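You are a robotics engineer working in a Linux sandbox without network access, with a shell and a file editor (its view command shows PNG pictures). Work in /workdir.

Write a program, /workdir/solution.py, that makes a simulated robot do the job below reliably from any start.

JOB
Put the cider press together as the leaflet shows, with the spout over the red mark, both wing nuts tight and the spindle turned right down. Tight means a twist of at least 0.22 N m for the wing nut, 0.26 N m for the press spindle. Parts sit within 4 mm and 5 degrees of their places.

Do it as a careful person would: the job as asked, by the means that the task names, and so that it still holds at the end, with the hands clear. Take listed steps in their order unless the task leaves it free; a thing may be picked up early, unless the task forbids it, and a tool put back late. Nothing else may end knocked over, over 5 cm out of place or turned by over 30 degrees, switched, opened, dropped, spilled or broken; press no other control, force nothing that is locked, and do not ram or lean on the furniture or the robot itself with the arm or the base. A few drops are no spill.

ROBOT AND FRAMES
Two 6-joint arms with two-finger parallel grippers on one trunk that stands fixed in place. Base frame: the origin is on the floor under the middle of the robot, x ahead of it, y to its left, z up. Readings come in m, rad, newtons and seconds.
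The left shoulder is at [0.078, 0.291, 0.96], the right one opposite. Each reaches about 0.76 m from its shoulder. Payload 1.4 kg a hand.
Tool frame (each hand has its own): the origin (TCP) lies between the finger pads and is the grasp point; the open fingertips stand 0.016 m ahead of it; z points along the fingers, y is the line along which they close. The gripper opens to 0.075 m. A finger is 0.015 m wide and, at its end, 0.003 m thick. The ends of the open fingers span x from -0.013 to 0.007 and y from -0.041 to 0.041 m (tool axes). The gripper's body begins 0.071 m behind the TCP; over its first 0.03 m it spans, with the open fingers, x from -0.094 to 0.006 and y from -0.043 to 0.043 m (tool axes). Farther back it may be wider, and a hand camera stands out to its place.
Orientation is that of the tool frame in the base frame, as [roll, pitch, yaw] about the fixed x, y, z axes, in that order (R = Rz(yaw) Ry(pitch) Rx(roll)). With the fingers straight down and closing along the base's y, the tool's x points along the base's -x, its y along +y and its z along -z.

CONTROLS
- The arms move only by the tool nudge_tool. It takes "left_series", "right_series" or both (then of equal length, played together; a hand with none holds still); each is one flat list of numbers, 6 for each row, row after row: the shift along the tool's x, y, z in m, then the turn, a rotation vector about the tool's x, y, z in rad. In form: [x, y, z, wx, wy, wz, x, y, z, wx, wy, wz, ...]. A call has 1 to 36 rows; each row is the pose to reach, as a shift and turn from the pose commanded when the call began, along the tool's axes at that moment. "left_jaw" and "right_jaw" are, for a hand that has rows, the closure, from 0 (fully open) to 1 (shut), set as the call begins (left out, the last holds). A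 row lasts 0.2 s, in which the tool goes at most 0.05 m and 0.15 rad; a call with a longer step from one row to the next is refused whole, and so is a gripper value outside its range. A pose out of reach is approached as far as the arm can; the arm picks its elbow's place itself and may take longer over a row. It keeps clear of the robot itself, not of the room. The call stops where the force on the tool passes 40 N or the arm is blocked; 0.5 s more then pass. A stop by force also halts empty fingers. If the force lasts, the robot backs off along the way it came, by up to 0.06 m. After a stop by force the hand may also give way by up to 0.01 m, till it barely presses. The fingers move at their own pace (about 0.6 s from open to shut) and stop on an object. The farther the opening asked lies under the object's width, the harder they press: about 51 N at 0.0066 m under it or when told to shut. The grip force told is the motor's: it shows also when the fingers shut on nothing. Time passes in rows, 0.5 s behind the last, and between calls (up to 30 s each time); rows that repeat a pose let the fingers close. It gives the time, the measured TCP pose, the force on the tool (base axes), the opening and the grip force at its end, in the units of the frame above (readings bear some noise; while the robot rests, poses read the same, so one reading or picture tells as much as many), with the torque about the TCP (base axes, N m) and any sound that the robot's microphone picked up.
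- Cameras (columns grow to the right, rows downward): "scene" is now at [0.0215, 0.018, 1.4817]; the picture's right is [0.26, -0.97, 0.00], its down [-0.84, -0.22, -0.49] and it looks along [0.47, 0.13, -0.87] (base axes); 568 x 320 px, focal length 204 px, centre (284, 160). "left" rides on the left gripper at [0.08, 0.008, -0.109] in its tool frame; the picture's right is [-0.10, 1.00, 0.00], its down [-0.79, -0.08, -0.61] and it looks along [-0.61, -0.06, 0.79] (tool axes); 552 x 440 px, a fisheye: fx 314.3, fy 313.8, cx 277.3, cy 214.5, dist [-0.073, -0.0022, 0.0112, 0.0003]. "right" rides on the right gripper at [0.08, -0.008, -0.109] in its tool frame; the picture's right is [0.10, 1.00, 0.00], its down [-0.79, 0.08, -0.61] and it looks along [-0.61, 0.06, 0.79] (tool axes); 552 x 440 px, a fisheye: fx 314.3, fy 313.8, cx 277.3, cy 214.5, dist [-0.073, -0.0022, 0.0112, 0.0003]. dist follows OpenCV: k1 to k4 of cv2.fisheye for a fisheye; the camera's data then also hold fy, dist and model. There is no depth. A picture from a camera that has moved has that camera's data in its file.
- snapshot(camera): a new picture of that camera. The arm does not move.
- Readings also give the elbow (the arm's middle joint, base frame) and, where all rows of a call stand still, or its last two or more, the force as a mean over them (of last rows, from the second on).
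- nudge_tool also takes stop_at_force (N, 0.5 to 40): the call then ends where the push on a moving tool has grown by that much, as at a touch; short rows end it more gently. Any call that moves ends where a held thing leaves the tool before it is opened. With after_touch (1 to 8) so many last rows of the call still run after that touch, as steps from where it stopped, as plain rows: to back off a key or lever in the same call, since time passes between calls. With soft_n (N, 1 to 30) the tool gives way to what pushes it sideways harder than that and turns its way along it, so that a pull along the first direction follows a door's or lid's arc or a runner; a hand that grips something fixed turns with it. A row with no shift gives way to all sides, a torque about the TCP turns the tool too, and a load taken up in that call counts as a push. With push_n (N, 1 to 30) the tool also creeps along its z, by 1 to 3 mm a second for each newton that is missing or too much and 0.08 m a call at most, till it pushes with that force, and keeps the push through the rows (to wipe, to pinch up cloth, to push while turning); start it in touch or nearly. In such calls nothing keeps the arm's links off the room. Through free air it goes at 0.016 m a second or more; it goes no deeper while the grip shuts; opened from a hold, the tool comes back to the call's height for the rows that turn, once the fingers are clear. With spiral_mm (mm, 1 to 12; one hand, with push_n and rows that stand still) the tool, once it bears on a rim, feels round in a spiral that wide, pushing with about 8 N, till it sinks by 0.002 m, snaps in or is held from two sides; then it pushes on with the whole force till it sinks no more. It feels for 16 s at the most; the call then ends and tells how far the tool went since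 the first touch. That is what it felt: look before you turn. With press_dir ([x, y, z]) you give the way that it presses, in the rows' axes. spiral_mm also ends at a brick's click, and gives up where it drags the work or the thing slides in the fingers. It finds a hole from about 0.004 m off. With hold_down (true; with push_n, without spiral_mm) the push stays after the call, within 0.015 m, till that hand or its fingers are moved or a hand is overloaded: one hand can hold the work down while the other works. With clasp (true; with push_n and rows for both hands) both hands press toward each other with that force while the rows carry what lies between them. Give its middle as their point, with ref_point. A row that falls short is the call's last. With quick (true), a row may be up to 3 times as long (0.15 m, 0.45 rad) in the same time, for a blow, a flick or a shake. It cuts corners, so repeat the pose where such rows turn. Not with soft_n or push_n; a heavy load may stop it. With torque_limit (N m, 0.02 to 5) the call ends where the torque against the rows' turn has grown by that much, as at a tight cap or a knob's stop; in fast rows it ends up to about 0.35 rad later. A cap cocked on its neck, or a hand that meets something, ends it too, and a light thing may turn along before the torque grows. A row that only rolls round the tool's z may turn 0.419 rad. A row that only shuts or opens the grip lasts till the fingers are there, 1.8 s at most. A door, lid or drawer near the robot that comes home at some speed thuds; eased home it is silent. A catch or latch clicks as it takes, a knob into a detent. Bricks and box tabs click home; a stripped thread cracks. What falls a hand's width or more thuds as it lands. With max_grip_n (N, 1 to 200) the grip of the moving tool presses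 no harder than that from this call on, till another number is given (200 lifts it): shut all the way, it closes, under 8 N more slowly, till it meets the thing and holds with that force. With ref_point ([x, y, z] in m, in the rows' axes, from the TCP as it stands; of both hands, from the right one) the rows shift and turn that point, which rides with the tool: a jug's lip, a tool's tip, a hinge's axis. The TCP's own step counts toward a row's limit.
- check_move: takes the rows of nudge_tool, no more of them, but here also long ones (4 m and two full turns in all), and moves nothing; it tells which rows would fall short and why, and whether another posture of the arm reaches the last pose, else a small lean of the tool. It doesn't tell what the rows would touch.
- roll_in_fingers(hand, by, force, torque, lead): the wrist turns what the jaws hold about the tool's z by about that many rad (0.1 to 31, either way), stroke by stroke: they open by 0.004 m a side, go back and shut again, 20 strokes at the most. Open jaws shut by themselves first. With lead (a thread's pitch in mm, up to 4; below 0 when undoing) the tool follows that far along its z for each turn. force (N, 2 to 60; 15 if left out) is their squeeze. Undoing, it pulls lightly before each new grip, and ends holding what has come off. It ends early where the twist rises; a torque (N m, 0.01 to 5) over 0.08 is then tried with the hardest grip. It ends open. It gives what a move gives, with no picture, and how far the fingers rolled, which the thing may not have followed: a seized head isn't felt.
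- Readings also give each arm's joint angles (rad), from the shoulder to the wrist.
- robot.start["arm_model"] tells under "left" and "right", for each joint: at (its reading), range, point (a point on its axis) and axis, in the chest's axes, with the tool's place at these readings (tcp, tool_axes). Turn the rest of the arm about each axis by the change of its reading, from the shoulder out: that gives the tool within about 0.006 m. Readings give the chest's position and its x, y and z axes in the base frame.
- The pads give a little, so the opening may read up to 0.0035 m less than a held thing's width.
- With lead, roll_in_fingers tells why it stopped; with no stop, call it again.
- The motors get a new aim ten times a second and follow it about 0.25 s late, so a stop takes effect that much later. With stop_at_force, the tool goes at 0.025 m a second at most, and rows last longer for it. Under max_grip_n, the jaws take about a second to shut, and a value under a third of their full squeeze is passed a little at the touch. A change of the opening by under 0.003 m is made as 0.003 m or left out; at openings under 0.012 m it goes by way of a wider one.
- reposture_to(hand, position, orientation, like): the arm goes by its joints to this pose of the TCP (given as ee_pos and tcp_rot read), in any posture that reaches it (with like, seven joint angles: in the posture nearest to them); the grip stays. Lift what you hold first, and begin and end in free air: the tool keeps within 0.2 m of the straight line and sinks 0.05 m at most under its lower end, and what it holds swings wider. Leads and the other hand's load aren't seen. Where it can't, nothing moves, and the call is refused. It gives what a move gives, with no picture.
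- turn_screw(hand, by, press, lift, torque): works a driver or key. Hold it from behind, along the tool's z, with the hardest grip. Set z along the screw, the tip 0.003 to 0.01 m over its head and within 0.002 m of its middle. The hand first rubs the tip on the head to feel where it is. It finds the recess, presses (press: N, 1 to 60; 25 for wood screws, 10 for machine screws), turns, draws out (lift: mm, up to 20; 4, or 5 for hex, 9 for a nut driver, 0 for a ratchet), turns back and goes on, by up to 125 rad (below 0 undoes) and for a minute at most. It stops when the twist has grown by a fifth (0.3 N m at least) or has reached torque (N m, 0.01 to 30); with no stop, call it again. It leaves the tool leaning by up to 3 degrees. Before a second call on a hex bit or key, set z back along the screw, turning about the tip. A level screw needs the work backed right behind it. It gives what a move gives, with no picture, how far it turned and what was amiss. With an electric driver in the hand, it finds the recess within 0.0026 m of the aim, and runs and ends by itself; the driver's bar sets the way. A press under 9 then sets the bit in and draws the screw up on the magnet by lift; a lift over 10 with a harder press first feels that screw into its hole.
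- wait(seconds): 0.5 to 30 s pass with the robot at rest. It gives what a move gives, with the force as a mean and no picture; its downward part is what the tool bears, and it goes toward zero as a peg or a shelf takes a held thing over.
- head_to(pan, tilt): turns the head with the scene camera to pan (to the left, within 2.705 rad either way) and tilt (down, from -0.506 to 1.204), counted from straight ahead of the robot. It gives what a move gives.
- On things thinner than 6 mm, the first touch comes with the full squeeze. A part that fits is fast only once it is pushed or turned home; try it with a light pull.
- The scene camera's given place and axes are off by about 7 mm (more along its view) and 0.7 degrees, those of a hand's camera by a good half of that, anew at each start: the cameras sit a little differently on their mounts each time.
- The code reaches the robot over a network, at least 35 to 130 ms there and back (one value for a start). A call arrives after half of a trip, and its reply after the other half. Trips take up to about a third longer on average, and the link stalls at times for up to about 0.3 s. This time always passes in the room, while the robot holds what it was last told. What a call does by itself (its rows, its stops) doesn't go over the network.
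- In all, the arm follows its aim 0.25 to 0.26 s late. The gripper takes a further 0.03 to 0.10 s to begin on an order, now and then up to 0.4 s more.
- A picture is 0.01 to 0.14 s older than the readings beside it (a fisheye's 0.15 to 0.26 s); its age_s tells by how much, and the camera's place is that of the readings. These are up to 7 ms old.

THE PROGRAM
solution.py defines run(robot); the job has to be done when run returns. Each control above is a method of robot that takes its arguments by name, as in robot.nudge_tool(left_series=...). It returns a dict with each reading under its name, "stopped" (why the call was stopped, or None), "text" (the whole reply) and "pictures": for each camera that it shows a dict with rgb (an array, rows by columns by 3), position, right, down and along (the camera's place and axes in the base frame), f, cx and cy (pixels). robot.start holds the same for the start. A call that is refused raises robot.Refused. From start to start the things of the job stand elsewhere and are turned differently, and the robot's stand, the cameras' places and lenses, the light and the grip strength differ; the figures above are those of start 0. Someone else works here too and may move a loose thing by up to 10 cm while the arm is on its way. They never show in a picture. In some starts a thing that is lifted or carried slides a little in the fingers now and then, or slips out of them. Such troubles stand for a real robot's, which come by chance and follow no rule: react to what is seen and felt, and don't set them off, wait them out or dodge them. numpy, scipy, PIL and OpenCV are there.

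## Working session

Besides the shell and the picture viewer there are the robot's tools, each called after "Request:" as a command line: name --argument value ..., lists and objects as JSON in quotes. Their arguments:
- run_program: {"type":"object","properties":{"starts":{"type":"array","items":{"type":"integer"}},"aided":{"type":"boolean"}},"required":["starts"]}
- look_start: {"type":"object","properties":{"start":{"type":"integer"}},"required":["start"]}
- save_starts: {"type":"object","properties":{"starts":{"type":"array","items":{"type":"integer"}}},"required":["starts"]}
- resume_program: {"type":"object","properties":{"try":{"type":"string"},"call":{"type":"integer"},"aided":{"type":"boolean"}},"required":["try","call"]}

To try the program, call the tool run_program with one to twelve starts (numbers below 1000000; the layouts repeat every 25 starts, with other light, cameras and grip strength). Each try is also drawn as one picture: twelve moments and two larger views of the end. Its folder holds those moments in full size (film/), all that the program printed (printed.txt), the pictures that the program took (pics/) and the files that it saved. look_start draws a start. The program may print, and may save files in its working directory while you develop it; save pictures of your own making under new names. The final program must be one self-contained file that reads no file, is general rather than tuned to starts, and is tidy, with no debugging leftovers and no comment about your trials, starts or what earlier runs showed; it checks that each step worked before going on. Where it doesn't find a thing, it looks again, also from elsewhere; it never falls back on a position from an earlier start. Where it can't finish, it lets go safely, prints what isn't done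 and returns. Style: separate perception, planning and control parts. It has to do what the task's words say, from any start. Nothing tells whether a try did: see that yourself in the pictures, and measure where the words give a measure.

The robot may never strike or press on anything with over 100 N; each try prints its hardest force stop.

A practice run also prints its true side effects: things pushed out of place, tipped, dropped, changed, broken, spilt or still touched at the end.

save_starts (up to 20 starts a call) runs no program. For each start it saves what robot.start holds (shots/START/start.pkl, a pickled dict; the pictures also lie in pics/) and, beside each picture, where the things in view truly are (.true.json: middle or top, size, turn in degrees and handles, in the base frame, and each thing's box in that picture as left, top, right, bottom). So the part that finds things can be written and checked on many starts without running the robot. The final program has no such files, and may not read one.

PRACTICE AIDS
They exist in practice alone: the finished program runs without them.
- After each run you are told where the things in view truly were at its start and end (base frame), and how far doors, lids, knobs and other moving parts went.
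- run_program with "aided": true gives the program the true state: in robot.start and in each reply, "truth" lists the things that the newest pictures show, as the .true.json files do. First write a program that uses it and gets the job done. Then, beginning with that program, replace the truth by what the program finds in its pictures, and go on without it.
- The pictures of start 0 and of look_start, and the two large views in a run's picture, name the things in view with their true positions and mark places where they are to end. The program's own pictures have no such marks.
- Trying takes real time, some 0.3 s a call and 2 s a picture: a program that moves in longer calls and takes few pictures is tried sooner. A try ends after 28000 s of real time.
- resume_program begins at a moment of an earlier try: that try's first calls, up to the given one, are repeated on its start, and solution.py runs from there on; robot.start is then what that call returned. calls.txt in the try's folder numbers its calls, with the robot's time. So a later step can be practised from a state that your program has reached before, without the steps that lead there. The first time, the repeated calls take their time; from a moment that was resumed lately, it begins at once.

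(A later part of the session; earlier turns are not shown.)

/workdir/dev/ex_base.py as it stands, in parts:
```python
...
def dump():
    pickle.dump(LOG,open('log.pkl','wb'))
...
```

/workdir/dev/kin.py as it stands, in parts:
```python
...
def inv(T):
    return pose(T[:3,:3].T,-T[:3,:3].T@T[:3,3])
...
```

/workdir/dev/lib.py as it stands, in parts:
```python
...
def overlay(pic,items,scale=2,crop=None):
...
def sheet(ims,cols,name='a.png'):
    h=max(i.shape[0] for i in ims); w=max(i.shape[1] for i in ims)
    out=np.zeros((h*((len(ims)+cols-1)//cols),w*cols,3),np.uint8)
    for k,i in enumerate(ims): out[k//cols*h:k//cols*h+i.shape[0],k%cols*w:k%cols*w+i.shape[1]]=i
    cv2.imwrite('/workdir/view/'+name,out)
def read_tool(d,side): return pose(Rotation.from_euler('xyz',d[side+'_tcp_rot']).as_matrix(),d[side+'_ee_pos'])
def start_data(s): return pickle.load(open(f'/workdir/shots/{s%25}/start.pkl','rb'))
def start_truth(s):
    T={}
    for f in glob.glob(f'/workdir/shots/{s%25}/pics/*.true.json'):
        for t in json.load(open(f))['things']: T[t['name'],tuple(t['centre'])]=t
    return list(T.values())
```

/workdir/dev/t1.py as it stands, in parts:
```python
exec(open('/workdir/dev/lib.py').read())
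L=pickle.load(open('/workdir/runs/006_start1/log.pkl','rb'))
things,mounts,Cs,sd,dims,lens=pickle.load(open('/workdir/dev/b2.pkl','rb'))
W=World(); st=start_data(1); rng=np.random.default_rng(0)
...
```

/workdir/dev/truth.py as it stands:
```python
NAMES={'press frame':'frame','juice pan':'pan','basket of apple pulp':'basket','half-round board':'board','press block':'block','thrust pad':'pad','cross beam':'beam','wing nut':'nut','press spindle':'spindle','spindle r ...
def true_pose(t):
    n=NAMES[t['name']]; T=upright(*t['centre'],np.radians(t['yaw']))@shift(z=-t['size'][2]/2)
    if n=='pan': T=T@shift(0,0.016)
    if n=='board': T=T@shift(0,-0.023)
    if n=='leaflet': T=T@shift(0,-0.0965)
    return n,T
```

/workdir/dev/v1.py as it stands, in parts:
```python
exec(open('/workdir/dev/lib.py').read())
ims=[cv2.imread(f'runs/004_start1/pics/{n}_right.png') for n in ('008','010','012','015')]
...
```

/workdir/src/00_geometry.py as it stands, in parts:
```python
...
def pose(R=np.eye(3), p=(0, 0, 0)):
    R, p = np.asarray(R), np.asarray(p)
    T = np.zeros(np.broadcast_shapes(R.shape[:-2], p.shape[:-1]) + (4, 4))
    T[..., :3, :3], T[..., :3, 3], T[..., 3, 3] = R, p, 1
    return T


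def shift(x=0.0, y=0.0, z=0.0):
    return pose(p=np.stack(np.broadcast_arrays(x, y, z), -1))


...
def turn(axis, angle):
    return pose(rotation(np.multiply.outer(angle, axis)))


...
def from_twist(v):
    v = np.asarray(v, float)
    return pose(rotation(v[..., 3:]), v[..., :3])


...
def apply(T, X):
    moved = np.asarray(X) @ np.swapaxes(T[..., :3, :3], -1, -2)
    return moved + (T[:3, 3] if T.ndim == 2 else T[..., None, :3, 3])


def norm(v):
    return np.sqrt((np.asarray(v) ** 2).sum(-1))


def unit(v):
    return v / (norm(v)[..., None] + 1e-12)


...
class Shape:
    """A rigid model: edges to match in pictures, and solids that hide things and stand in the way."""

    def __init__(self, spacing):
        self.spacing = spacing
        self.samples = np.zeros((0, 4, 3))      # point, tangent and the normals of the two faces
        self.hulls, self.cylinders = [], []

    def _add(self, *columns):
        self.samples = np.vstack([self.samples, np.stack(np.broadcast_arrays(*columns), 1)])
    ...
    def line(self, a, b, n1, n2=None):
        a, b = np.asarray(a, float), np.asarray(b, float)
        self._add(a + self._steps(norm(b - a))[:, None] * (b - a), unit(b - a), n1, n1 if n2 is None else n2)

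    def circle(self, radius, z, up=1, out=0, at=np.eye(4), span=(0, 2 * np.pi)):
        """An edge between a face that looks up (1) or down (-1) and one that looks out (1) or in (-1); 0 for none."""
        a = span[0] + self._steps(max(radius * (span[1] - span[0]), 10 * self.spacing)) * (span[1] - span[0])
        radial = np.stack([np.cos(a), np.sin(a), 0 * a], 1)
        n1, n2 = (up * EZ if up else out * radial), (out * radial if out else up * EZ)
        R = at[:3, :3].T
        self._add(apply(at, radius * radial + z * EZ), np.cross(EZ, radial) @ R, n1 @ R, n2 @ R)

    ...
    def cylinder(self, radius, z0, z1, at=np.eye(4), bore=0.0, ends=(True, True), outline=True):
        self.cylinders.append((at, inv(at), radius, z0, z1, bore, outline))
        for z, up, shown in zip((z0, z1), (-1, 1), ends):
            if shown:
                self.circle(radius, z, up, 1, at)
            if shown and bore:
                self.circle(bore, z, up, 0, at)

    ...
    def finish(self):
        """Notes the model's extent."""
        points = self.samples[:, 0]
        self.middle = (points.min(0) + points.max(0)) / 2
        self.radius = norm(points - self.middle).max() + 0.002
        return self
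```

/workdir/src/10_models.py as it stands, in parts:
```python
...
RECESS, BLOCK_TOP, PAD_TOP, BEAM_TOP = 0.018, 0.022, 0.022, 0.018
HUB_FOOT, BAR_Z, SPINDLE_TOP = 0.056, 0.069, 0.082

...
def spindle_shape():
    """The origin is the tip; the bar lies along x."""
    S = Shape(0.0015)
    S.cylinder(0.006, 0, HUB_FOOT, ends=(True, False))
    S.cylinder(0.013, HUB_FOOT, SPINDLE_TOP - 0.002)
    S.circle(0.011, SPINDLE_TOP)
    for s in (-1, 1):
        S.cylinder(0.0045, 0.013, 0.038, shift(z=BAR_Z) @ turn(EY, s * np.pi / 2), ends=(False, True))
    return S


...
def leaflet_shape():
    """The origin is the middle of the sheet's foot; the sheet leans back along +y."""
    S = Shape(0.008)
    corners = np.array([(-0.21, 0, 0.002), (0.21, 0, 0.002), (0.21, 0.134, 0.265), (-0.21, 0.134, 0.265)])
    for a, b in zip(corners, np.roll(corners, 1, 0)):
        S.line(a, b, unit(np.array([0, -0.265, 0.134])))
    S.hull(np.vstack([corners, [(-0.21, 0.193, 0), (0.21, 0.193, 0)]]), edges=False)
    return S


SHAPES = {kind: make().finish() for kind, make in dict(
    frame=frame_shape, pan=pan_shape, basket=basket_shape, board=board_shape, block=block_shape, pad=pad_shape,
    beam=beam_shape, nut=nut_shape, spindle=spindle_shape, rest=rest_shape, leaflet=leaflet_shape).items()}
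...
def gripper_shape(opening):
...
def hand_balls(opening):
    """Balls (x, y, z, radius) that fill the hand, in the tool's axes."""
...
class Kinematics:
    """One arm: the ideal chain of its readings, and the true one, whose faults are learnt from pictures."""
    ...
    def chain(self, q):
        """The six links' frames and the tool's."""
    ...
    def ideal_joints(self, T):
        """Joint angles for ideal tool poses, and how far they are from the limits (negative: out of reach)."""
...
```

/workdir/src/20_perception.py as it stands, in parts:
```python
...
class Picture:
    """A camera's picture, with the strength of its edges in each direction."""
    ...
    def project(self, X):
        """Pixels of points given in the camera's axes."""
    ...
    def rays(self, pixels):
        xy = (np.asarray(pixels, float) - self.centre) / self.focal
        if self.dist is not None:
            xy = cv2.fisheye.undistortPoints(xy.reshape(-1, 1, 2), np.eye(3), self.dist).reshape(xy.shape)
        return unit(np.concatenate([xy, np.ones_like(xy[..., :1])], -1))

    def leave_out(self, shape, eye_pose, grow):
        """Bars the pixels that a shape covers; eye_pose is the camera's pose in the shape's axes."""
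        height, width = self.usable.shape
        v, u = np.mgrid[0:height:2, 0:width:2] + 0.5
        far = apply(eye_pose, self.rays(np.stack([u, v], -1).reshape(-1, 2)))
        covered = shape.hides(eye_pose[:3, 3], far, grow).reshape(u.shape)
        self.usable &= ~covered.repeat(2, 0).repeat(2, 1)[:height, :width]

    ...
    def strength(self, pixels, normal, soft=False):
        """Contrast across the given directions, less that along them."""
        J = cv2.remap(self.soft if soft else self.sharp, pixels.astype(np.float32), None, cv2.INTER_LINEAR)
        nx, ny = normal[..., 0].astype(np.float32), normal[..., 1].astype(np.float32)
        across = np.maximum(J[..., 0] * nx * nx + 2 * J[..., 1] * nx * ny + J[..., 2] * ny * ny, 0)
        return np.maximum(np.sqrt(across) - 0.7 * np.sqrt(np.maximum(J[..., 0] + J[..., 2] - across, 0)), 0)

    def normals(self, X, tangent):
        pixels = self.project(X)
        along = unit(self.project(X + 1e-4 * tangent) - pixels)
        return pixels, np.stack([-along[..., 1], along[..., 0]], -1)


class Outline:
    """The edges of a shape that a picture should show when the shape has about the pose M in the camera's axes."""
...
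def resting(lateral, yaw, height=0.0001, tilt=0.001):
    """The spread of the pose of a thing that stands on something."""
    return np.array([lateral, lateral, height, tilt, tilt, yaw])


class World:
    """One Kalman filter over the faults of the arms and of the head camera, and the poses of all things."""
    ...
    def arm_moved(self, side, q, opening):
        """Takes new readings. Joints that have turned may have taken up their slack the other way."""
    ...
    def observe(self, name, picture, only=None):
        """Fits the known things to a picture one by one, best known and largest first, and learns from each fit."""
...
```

View /workdir/view/a.png

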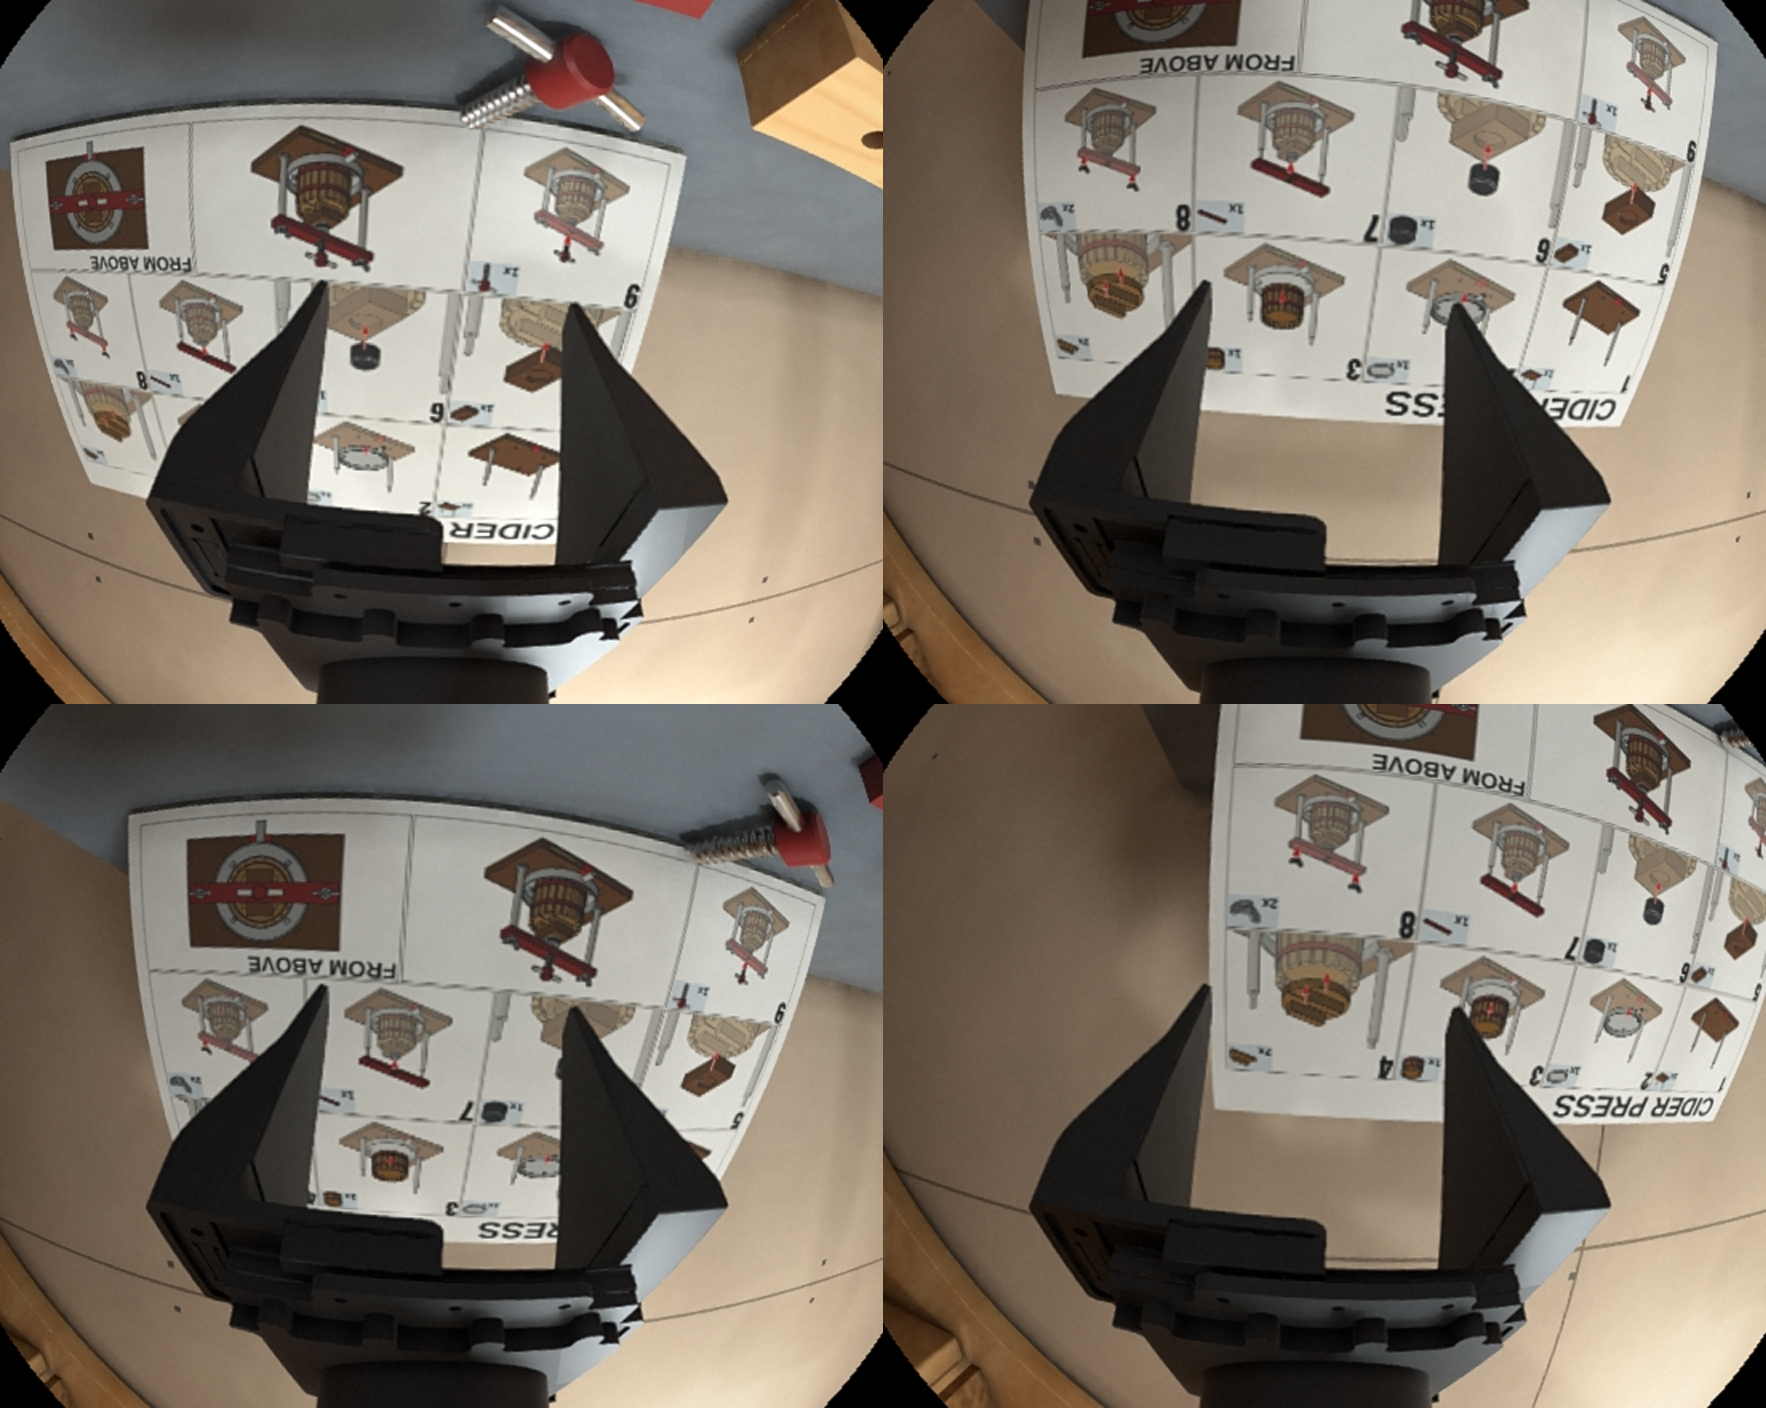

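View /workdir/view/b.png

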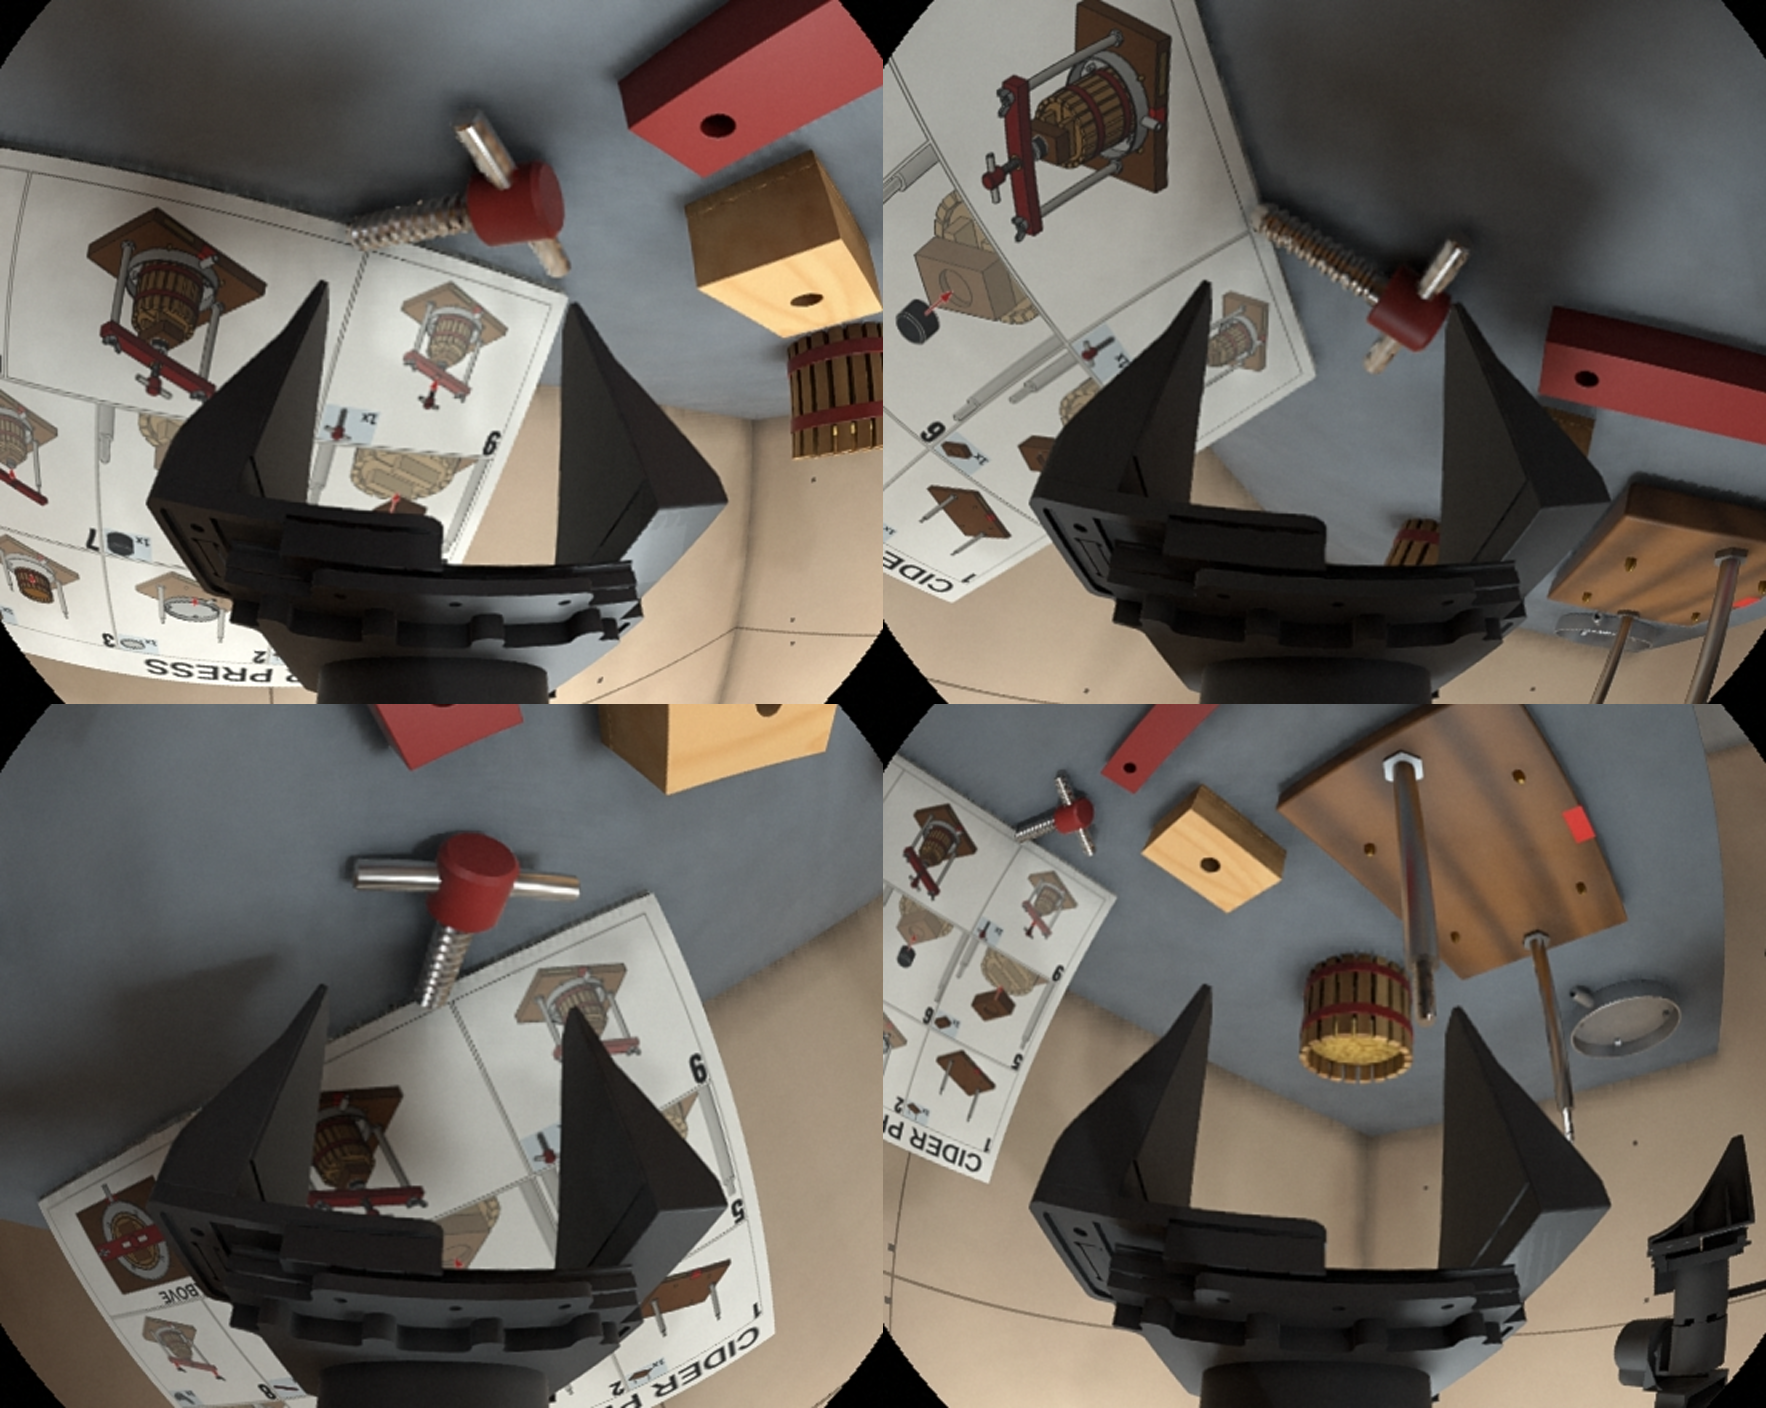

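```bash
cd /workdir && cat > dev/s1.py <<'EOF'
exec(open('/workdir/dev/lib.py').read())
from scipy.optimize import least_squares
L=pickle.load(open('/workdir/runs/006_start1/log.pkl','rb'))
things,mounts,Cs,sd,dims,lens=pickle.load(open('/workdir/dev/b2.pkl','rb'))
print(type(Cs), len(Cs), [n for n,T in things])
W=World(); st=start_data(1)
for n,T in things:
    b=[b for b in W.all(n) if b.pose is None][0]; W.put(b,T,resting(0.001,0.01))
for s in ('left','right'):
    W.arm_moved(s,W.arms[s].ideal_joints(read_tool(st,s))[0],0.075)
    W.mounts[s]=mounts[s]
P={}
for i in list(range(3,16))+[0,1,2]:
    tag,c,d=L[i]
    W.arm_moved(c,W.arms[c].ideal_joints(read_tool(d['read'],c))[0],0.075)
    p=Picture(d['pictures'][c]); p.leave_out(gripper_shape(0.075),W.mounts[c],0.0015)
    W.observe(c,p); P[i]=p
pickle.dump({i:p.pose for i,p in P.items()},open('dev/s1.pkl','wb'))
ims=[]
for i,c in ((0,(190,40,390,200)),(1,(210,100,410,260)),(2,(190,60,390,220))):
    ims.append(overlay(P[i],[],4,c))
sheet(ims,2)
EOF
python3 dev/s1.py
```

```text
<class 'list'> 59 ['frame', 'pan', 'basket', 'board', 'board', 'block', 'pad', 'beam', 'nut', 'nut', 'rest']
```

View /workdir/view/a.png

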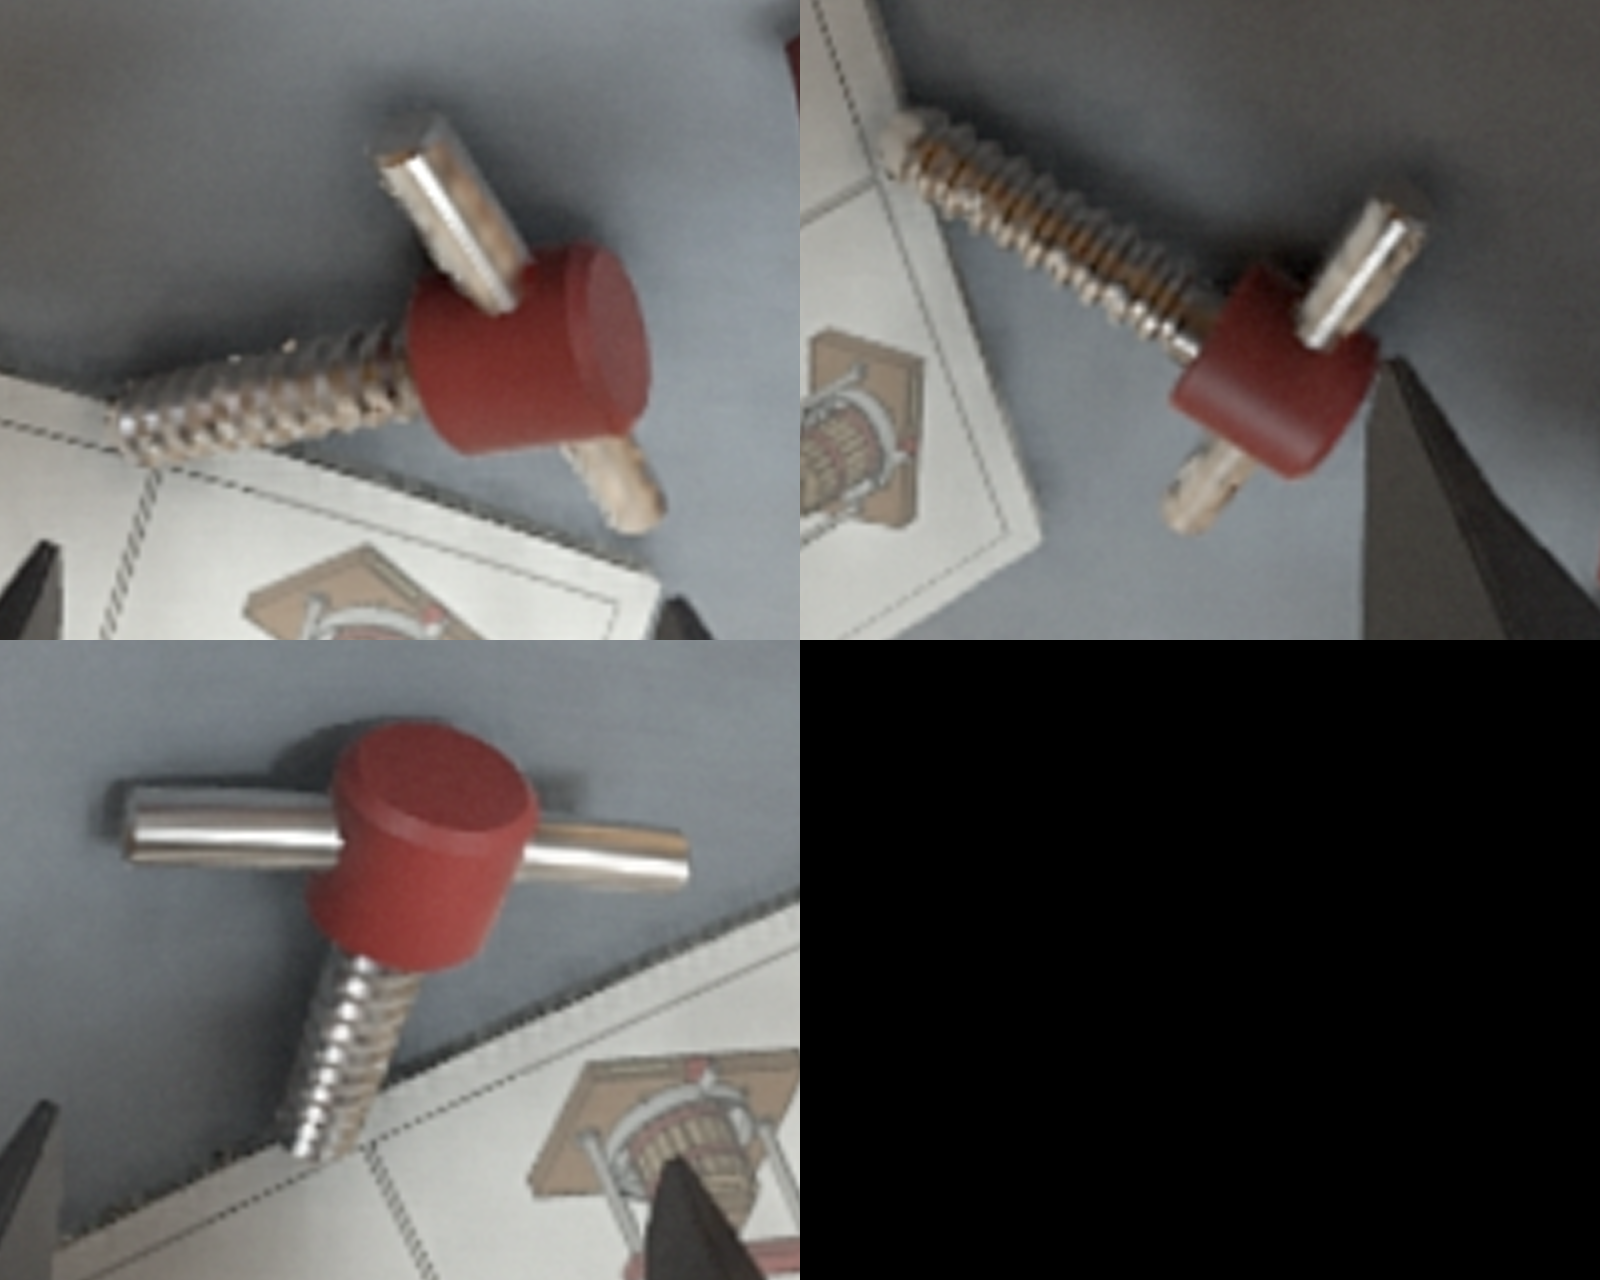

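```bash
cd /workdir && cat > dev/s2.py <<'EOF'
exec(open('/workdir/dev/lib.py').read())
from scipy.optimize import minimize
L=pickle.load(open('/workdir/runs/006_start1/log.pkl','rb'))
C=pickle.load(open('dev/s1.pkl','rb'))
P={}
for i in (0,1,2):
    P[i]=Picture(L[i][2]['pictures']['right']); P[i].pose=C[i]
off={0:(190,40),1:(210,100),2:(190,60)}
def tri(d):
    A=np.zeros((3,3));b=np.zeros(3)
    for i,px in d.items():
        r=C[i][:3,:3]@P[i].rays(np.array(px)/4+off[i]-0.4); M=np.eye(3)-np.outer(r,r); A+=M; b+=M@C[i][:3,3]
    return np.linalg.solve(A,b)
top=tri({0:(612,335),2:(440,140)}); tip=tri({0:(125,430),1:(95,145),2:(320,510)})
b1=tri({0:(405,140),1:(600,205),2:(125,180)}); b2=tri({0:(640,510),1:(385,520),2:(688,217)})
print(top,tip,b1,b2,norm(top-tip),norm(b1-b2),norm((b1+b2)/2-tip))
z=unit(top-tip); x=unit(b1-b2); x=unit(x-z*(x@z)); T=pose(np.stack([x,np.cross(z,x),z],1),top-0.082*z)
def mk(d):
    S = Shape(0.001)
    S.cylinder(d[0], 0, d[1], ends=(True, False))
    S.cylinder(d[2], d[1], 0.082 - d[3])
    S.circle(d[2]-d[4], 0.082)
    for s in (-1, 1):
        S.cylinder(d[5], 0.013, 0.038, shift(z=d[6]) @ turn(EY, s * np.pi / 2), ends=(False, True))
    return S.finish()
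d=np.array([0.006,0.058,0.013,0.002,0.002,0.0045,0.071])
def score(d,T):
    S=mk(d); s=0
    for p in P.values():
        M=inv(p.pose)@T; o=Outline(p,S,M)
        px,n=p.normals(apply(M,o.X),o.tangent@M[:3,:3].T)
        v=p.strength(px[:,None],n[:,None])[:,0]; s+=(v/(v+0.03)).mean()
    return s/3
for it in range(3):
    r=minimize(lambda v:-score(d+v[6:]*1e-3,T@shift(z=0.06)@from_twist(v[:6]*np.r_[1e-3,1e-3,1e-3,.02,.02,.02])@shift(z=-0.06)),np.zeros(13),method='Powell',options=dict(xtol=0.03,ftol=1e-3),bounds=[(-2.5,2.5)]*13)
    v=r.x; d=d+v[6:]*1e-3; T=T@shift(z=0.06)@from_twist(v[:6]*np.r_[1e-3,1e-3,1e-3,.02,.02,.02])@shift(z=-0.06); print(-r.fun,d*1000)
print(T)
sheet([overlay(P[i],[(mk(d),inv(C[i])@T)],4,c) for i,c in ((0,(190,40,390,200)),(1,(210,100,410,260)),(2,(190,60,390,220)))],2)
EOF
python3 dev/s2.py
```

```text
[0.604 0.014 0.754] [ 0.675 -0.024  0.751] [ 0.596 -0.023  0.746] [0.631 0.043 0.761] 0.079794777479761 0.07645870271996402 0.07015810325071234
0.568996 [ 6.896 58.087 12.744  1.822  1.977  4.627 71.161]
0.5692052 [ 6.913 58.09  12.738  1.8    1.987  4.644 71.228]
0.5694228 [ 6.883 58.087 12.695  1.789  1.943  4.631 71.241]
[[-0.475 -0.035 -0.879  0.675]
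 [-0.858 -0.204  0.472 -0.024]
 [-0.196  0.978  0.067  0.749]
 [ 0.     0.     0.     1.   ]]
```

View /workdir/view/a.png

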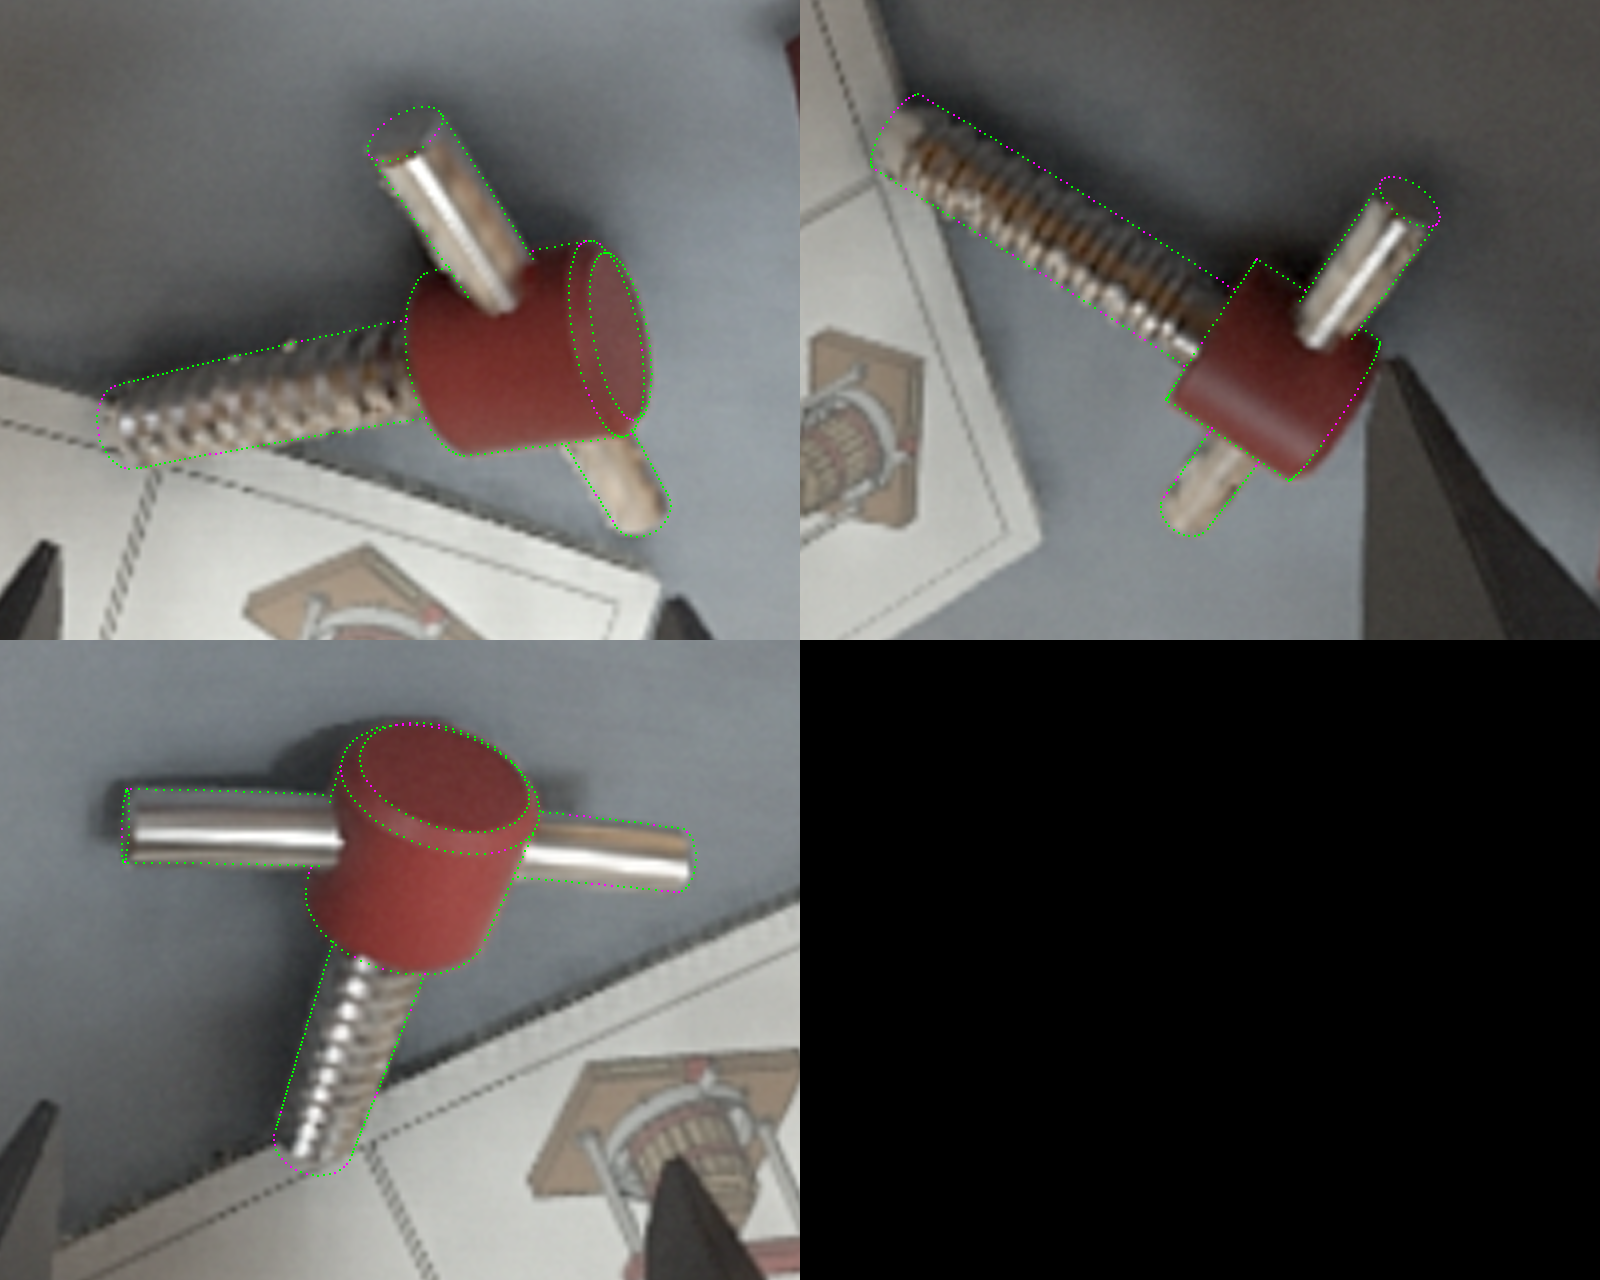

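```bash
cd /workdir && python3 - <<'EOF'
import re
s=open('src/10_models.py').read()
s=s.replace("HUB_FOOT, BAR_Z, SPINDLE_TOP = 0.056, 0.069, 0.082","HUB_FOOT, BAR_Z, SPINDLE_TOP = 0.058, 0.071, 0.082")
s=s.replace("""    S.cylinder(0.006, 0, HUB_FOOT, ends=(True, False))
    S.cylinder(0.013, HUB_FOOT, SPINDLE_TOP - 0.002)
    S.circle(0.011, SPINDLE_TOP)""","""    S.cylinder(0.0067, 0.001, HUB_FOOT, ends=(True, False))
    S.spacing = 0.001
    S.cylinder(0.0128, HUB_FOOT, SPINDLE_TOP - 0.0018)
    S.circle(0.0108, SPINDLE_TOP)
    S.spacing = 0.0015""")
open('src/10_models.py','w').write(s)
EOF
cat > dev/l1.py <<'EOF'
exec(open('/workdir/dev/lib.py').read())
ims=[]
for s in range(25):
    for t in start_truth(s):
        if t['name']=='leaflet': print(s,t)
EOF
python3 dev/l1.py; cat runs/004_start1/printed.txt | tail -20; cat runs/004_start1/calls.txt | head
```

```text
13 {'name': 'leaflet', 'centre': [0.675, -0.125, 0.873], 'size': [0.42, 0.193, 0.265], 'yaw': -86.0, 'tilt': 0, 'foot_top_z': [0.74, 1.005], 'box': [27, 241, 279, 441]}
14 {'name': 'leaflet', 'centre': [0.703, -0.072, 0.873], 'size': [0.42, 0.193, 0.265], 'yaw': -95.0, 'tilt': 0, 'foot_top_z': [0.74, 1.005], 'box': [47, 263, 294, 458]}
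right_ee_pos: [0.3522, -0.2478, 0.9997]
right_tcp_rot: [3.14, 0.001, -3.137]
right_force: [-4.7, -0.6, -2.8]
right_moment: [0.07, -0.05, 0.06]
right_gripper_width: 0.0751
right_grasp_force: 0.0
right_joint angles: [0.154, 0.264, 0.0, 1.449, 1.428, 1.569, 0.148]
right_elbow: [0.1481, -0.2859, 1.215]
right joints allow a turn about the tool's z of: [1.92, -2.269]
chest position: [0.0002, 0.0001, 0.9602]
chest axes: [[1.0, 0.0, 0.0], [0.0, 1.0, 0.0], [0.0, 0.0, 1.0]]
head pan, tilt: [0.038, 1.096]
right go [ 0.55 -0.16  0.95] err mm [0.3 0.1 0. ] deg [0.27 0.11 0.15] stop None F [0.0, -0.7, 2.6] pics []
taken
right go [ 0.65 -0.02  0.96] err mm [-4.  -3.8  2.1] deg [ 0.02 -0.74  0.4 ] stop None F [-6.5, -4.7, -0.6] pics []
right go [ 0.61 -0.02  0.86] err mm [-5.2 -6.5 -3.1] deg [-0.52  0.17  0.35] stop None F [7.3, 4.5, -1.5] pics []
right go [ 0.65 -0.14  0.96] err mm [-3.1 -5.8 -1.7] deg [-0.06 -0.4  -0.39] stop None F [1.6, 0.1, -2.1] pics []
right go [ 0.61 -0.14  0.86] err mm [-5.1 -5.  -0.9] deg [-0.3  -0.17  0.34] stop None F [1.2, 1.0, -0.7] pics []
right go [ 0.65 -0.26  0.96] err mm [-1.7 -4.4  1. ] deg [-0.06 -0.74 -0.45] stop None F [-7.6, -1.0, -1.9] pics []
right go [ 0.61 -0.26  0.86] err mm [-2.  -5.   1.9] deg [ 0.06 -0.23 -0.13] stop None F [0.7, -0.3, 2.1] pics []
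1 2.0 s nudge_tool
2 4.6 s nudge_tool
3 4.6 s snapshot
4 6.2 s nudge_tool
5 6.3 s snapshot
6 7.7 s nudge_tool
7 7.7 s snapshot
8 9.5 s nudge_tool
9 9.6 s snapshot
10 10.9 s nudge_tool
```

```bash
cd /workdir && cat > dev/l1.py <<'EOF'
exec(open('/workdir/dev/lib.py').read())
ims=[]
for s in (13,14):
    st=start_data(s); p=Picture(st['pictures']['scene'])
    for t in start_truth(s):
        if t['name']=='leaflet': n,T=true_pose(t)
    ims.append(overlay(p,[(SHAPES['leaflet'],inv(p.given)@T)],3,(150,0,500,200)))
sheet(ims,1)
EOF
python3 dev/l1.py
```

```text
(no output)
```

View /workdir/view/a.png

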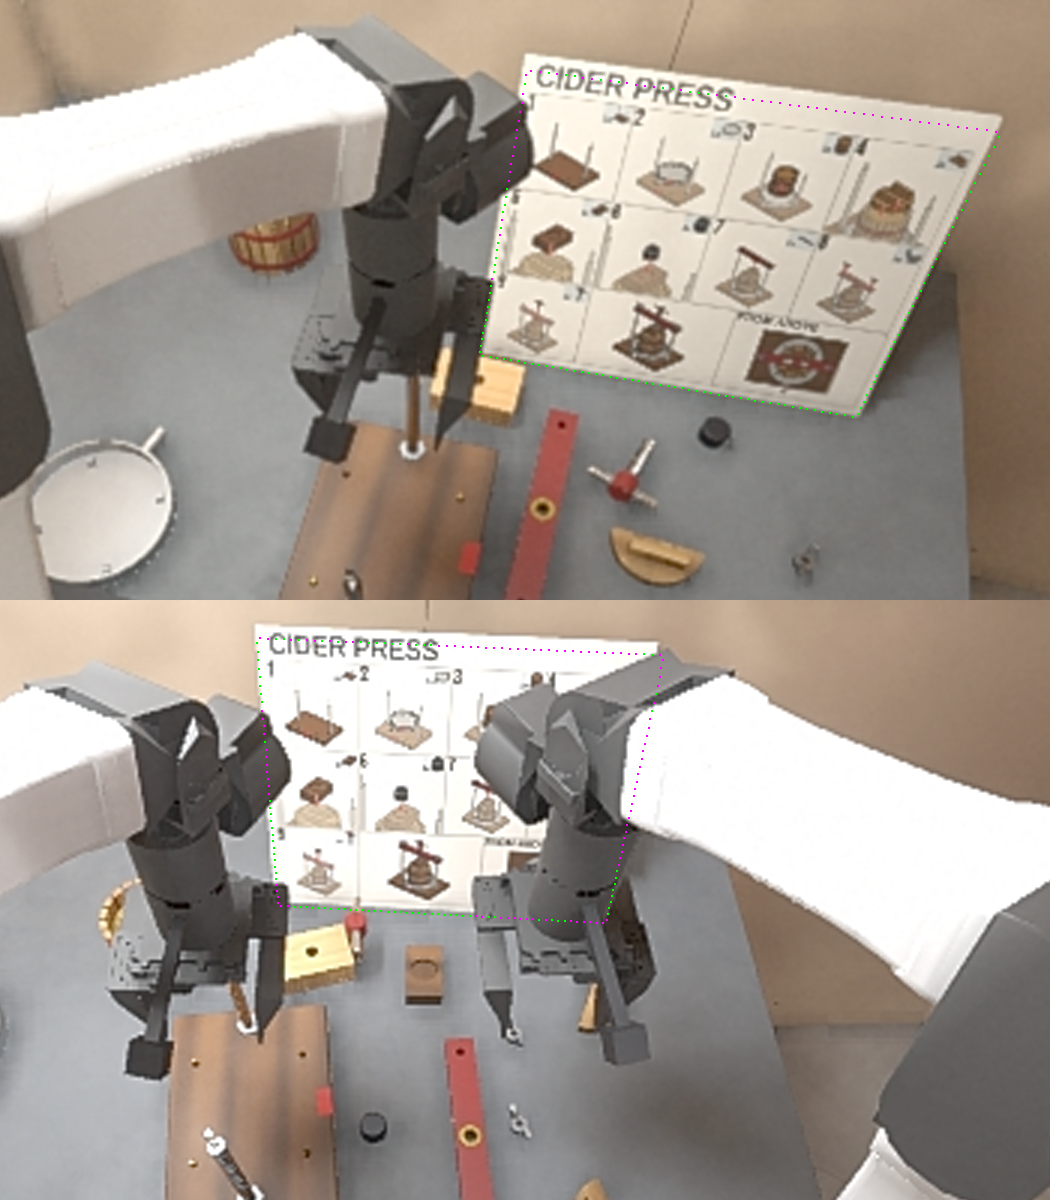

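```bash
cd /workdir && sed -i 's/(0.21, 0.134, 0.265), (-0.21, 0.134, 0.265)/(0.21, 0.186, 0.265), (-0.21, 0.186, 0.265)/; s/np.array(\[0, -0.265, 0.134\])/np.array([0, -0.265, 0.186])/' src/10_models.py && cat > dev/l2.py <<'EOF'
exec(open('/workdir/dev/lib.py').read())
ims=[]
for s in (13,14,0,3):
    st=start_data(s); p=Picture(st['pictures']['scene']); items=[]
    for t in start_truth(s):
        if t['name']=='leaflet': n,T=true_pose(t); items=[(SHAPES['leaflet'],inv(p.given)@T)]
    im=overlay(p,items,3)
    for side in ('left','right'):
        K=Kinematics(side); q=K.ideal_joints(read_tool(st,side))[0]; F=K.chain(q)
        B=hand_balls(0.075); pts=[(apply(F[-1],b[:3]),b[3]) for b in B]
        pts+=[(apply(F[1],(0,0,z)),0.045) for z in (0.07,0.14,0.2,0.264)]+[(apply(F[2],(-0.06,0,z)),0.04) for z in (0.02,0.08,0.14,0.19,0.245)]+[(apply(F[3],(0,0,0.04)),0.04)]
        for X,r in pts:
            c=apply(inv(p.given),X); u=(p.project(c)+0.5)*3
            cv2.circle(im,(int(u[0]),int(u[1])),int(r/c[2]*p.focal[0]*3),(0,255,255),1)
    for z,col in ((0.893,(255,0,0)),):
      for x in (0.1,0.15):
        u=(p.project(apply(inv(p.given),np.array([(x,y,z) for y in (-0.4,0.4)])))+0.5)*3
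        cv2.line(im,tuple(u[0].astype(int)),tuple(u[1].astype(int)),col,1)
    ims.append(im[:,150:1550])
sheet([cv2.resize(i,None,fx=0.7,fy=0.7,interpolation=cv2.INTER_AREA) for i in ims],2)
EOF
python3 dev/l2.py
```

```text
(no output)
```

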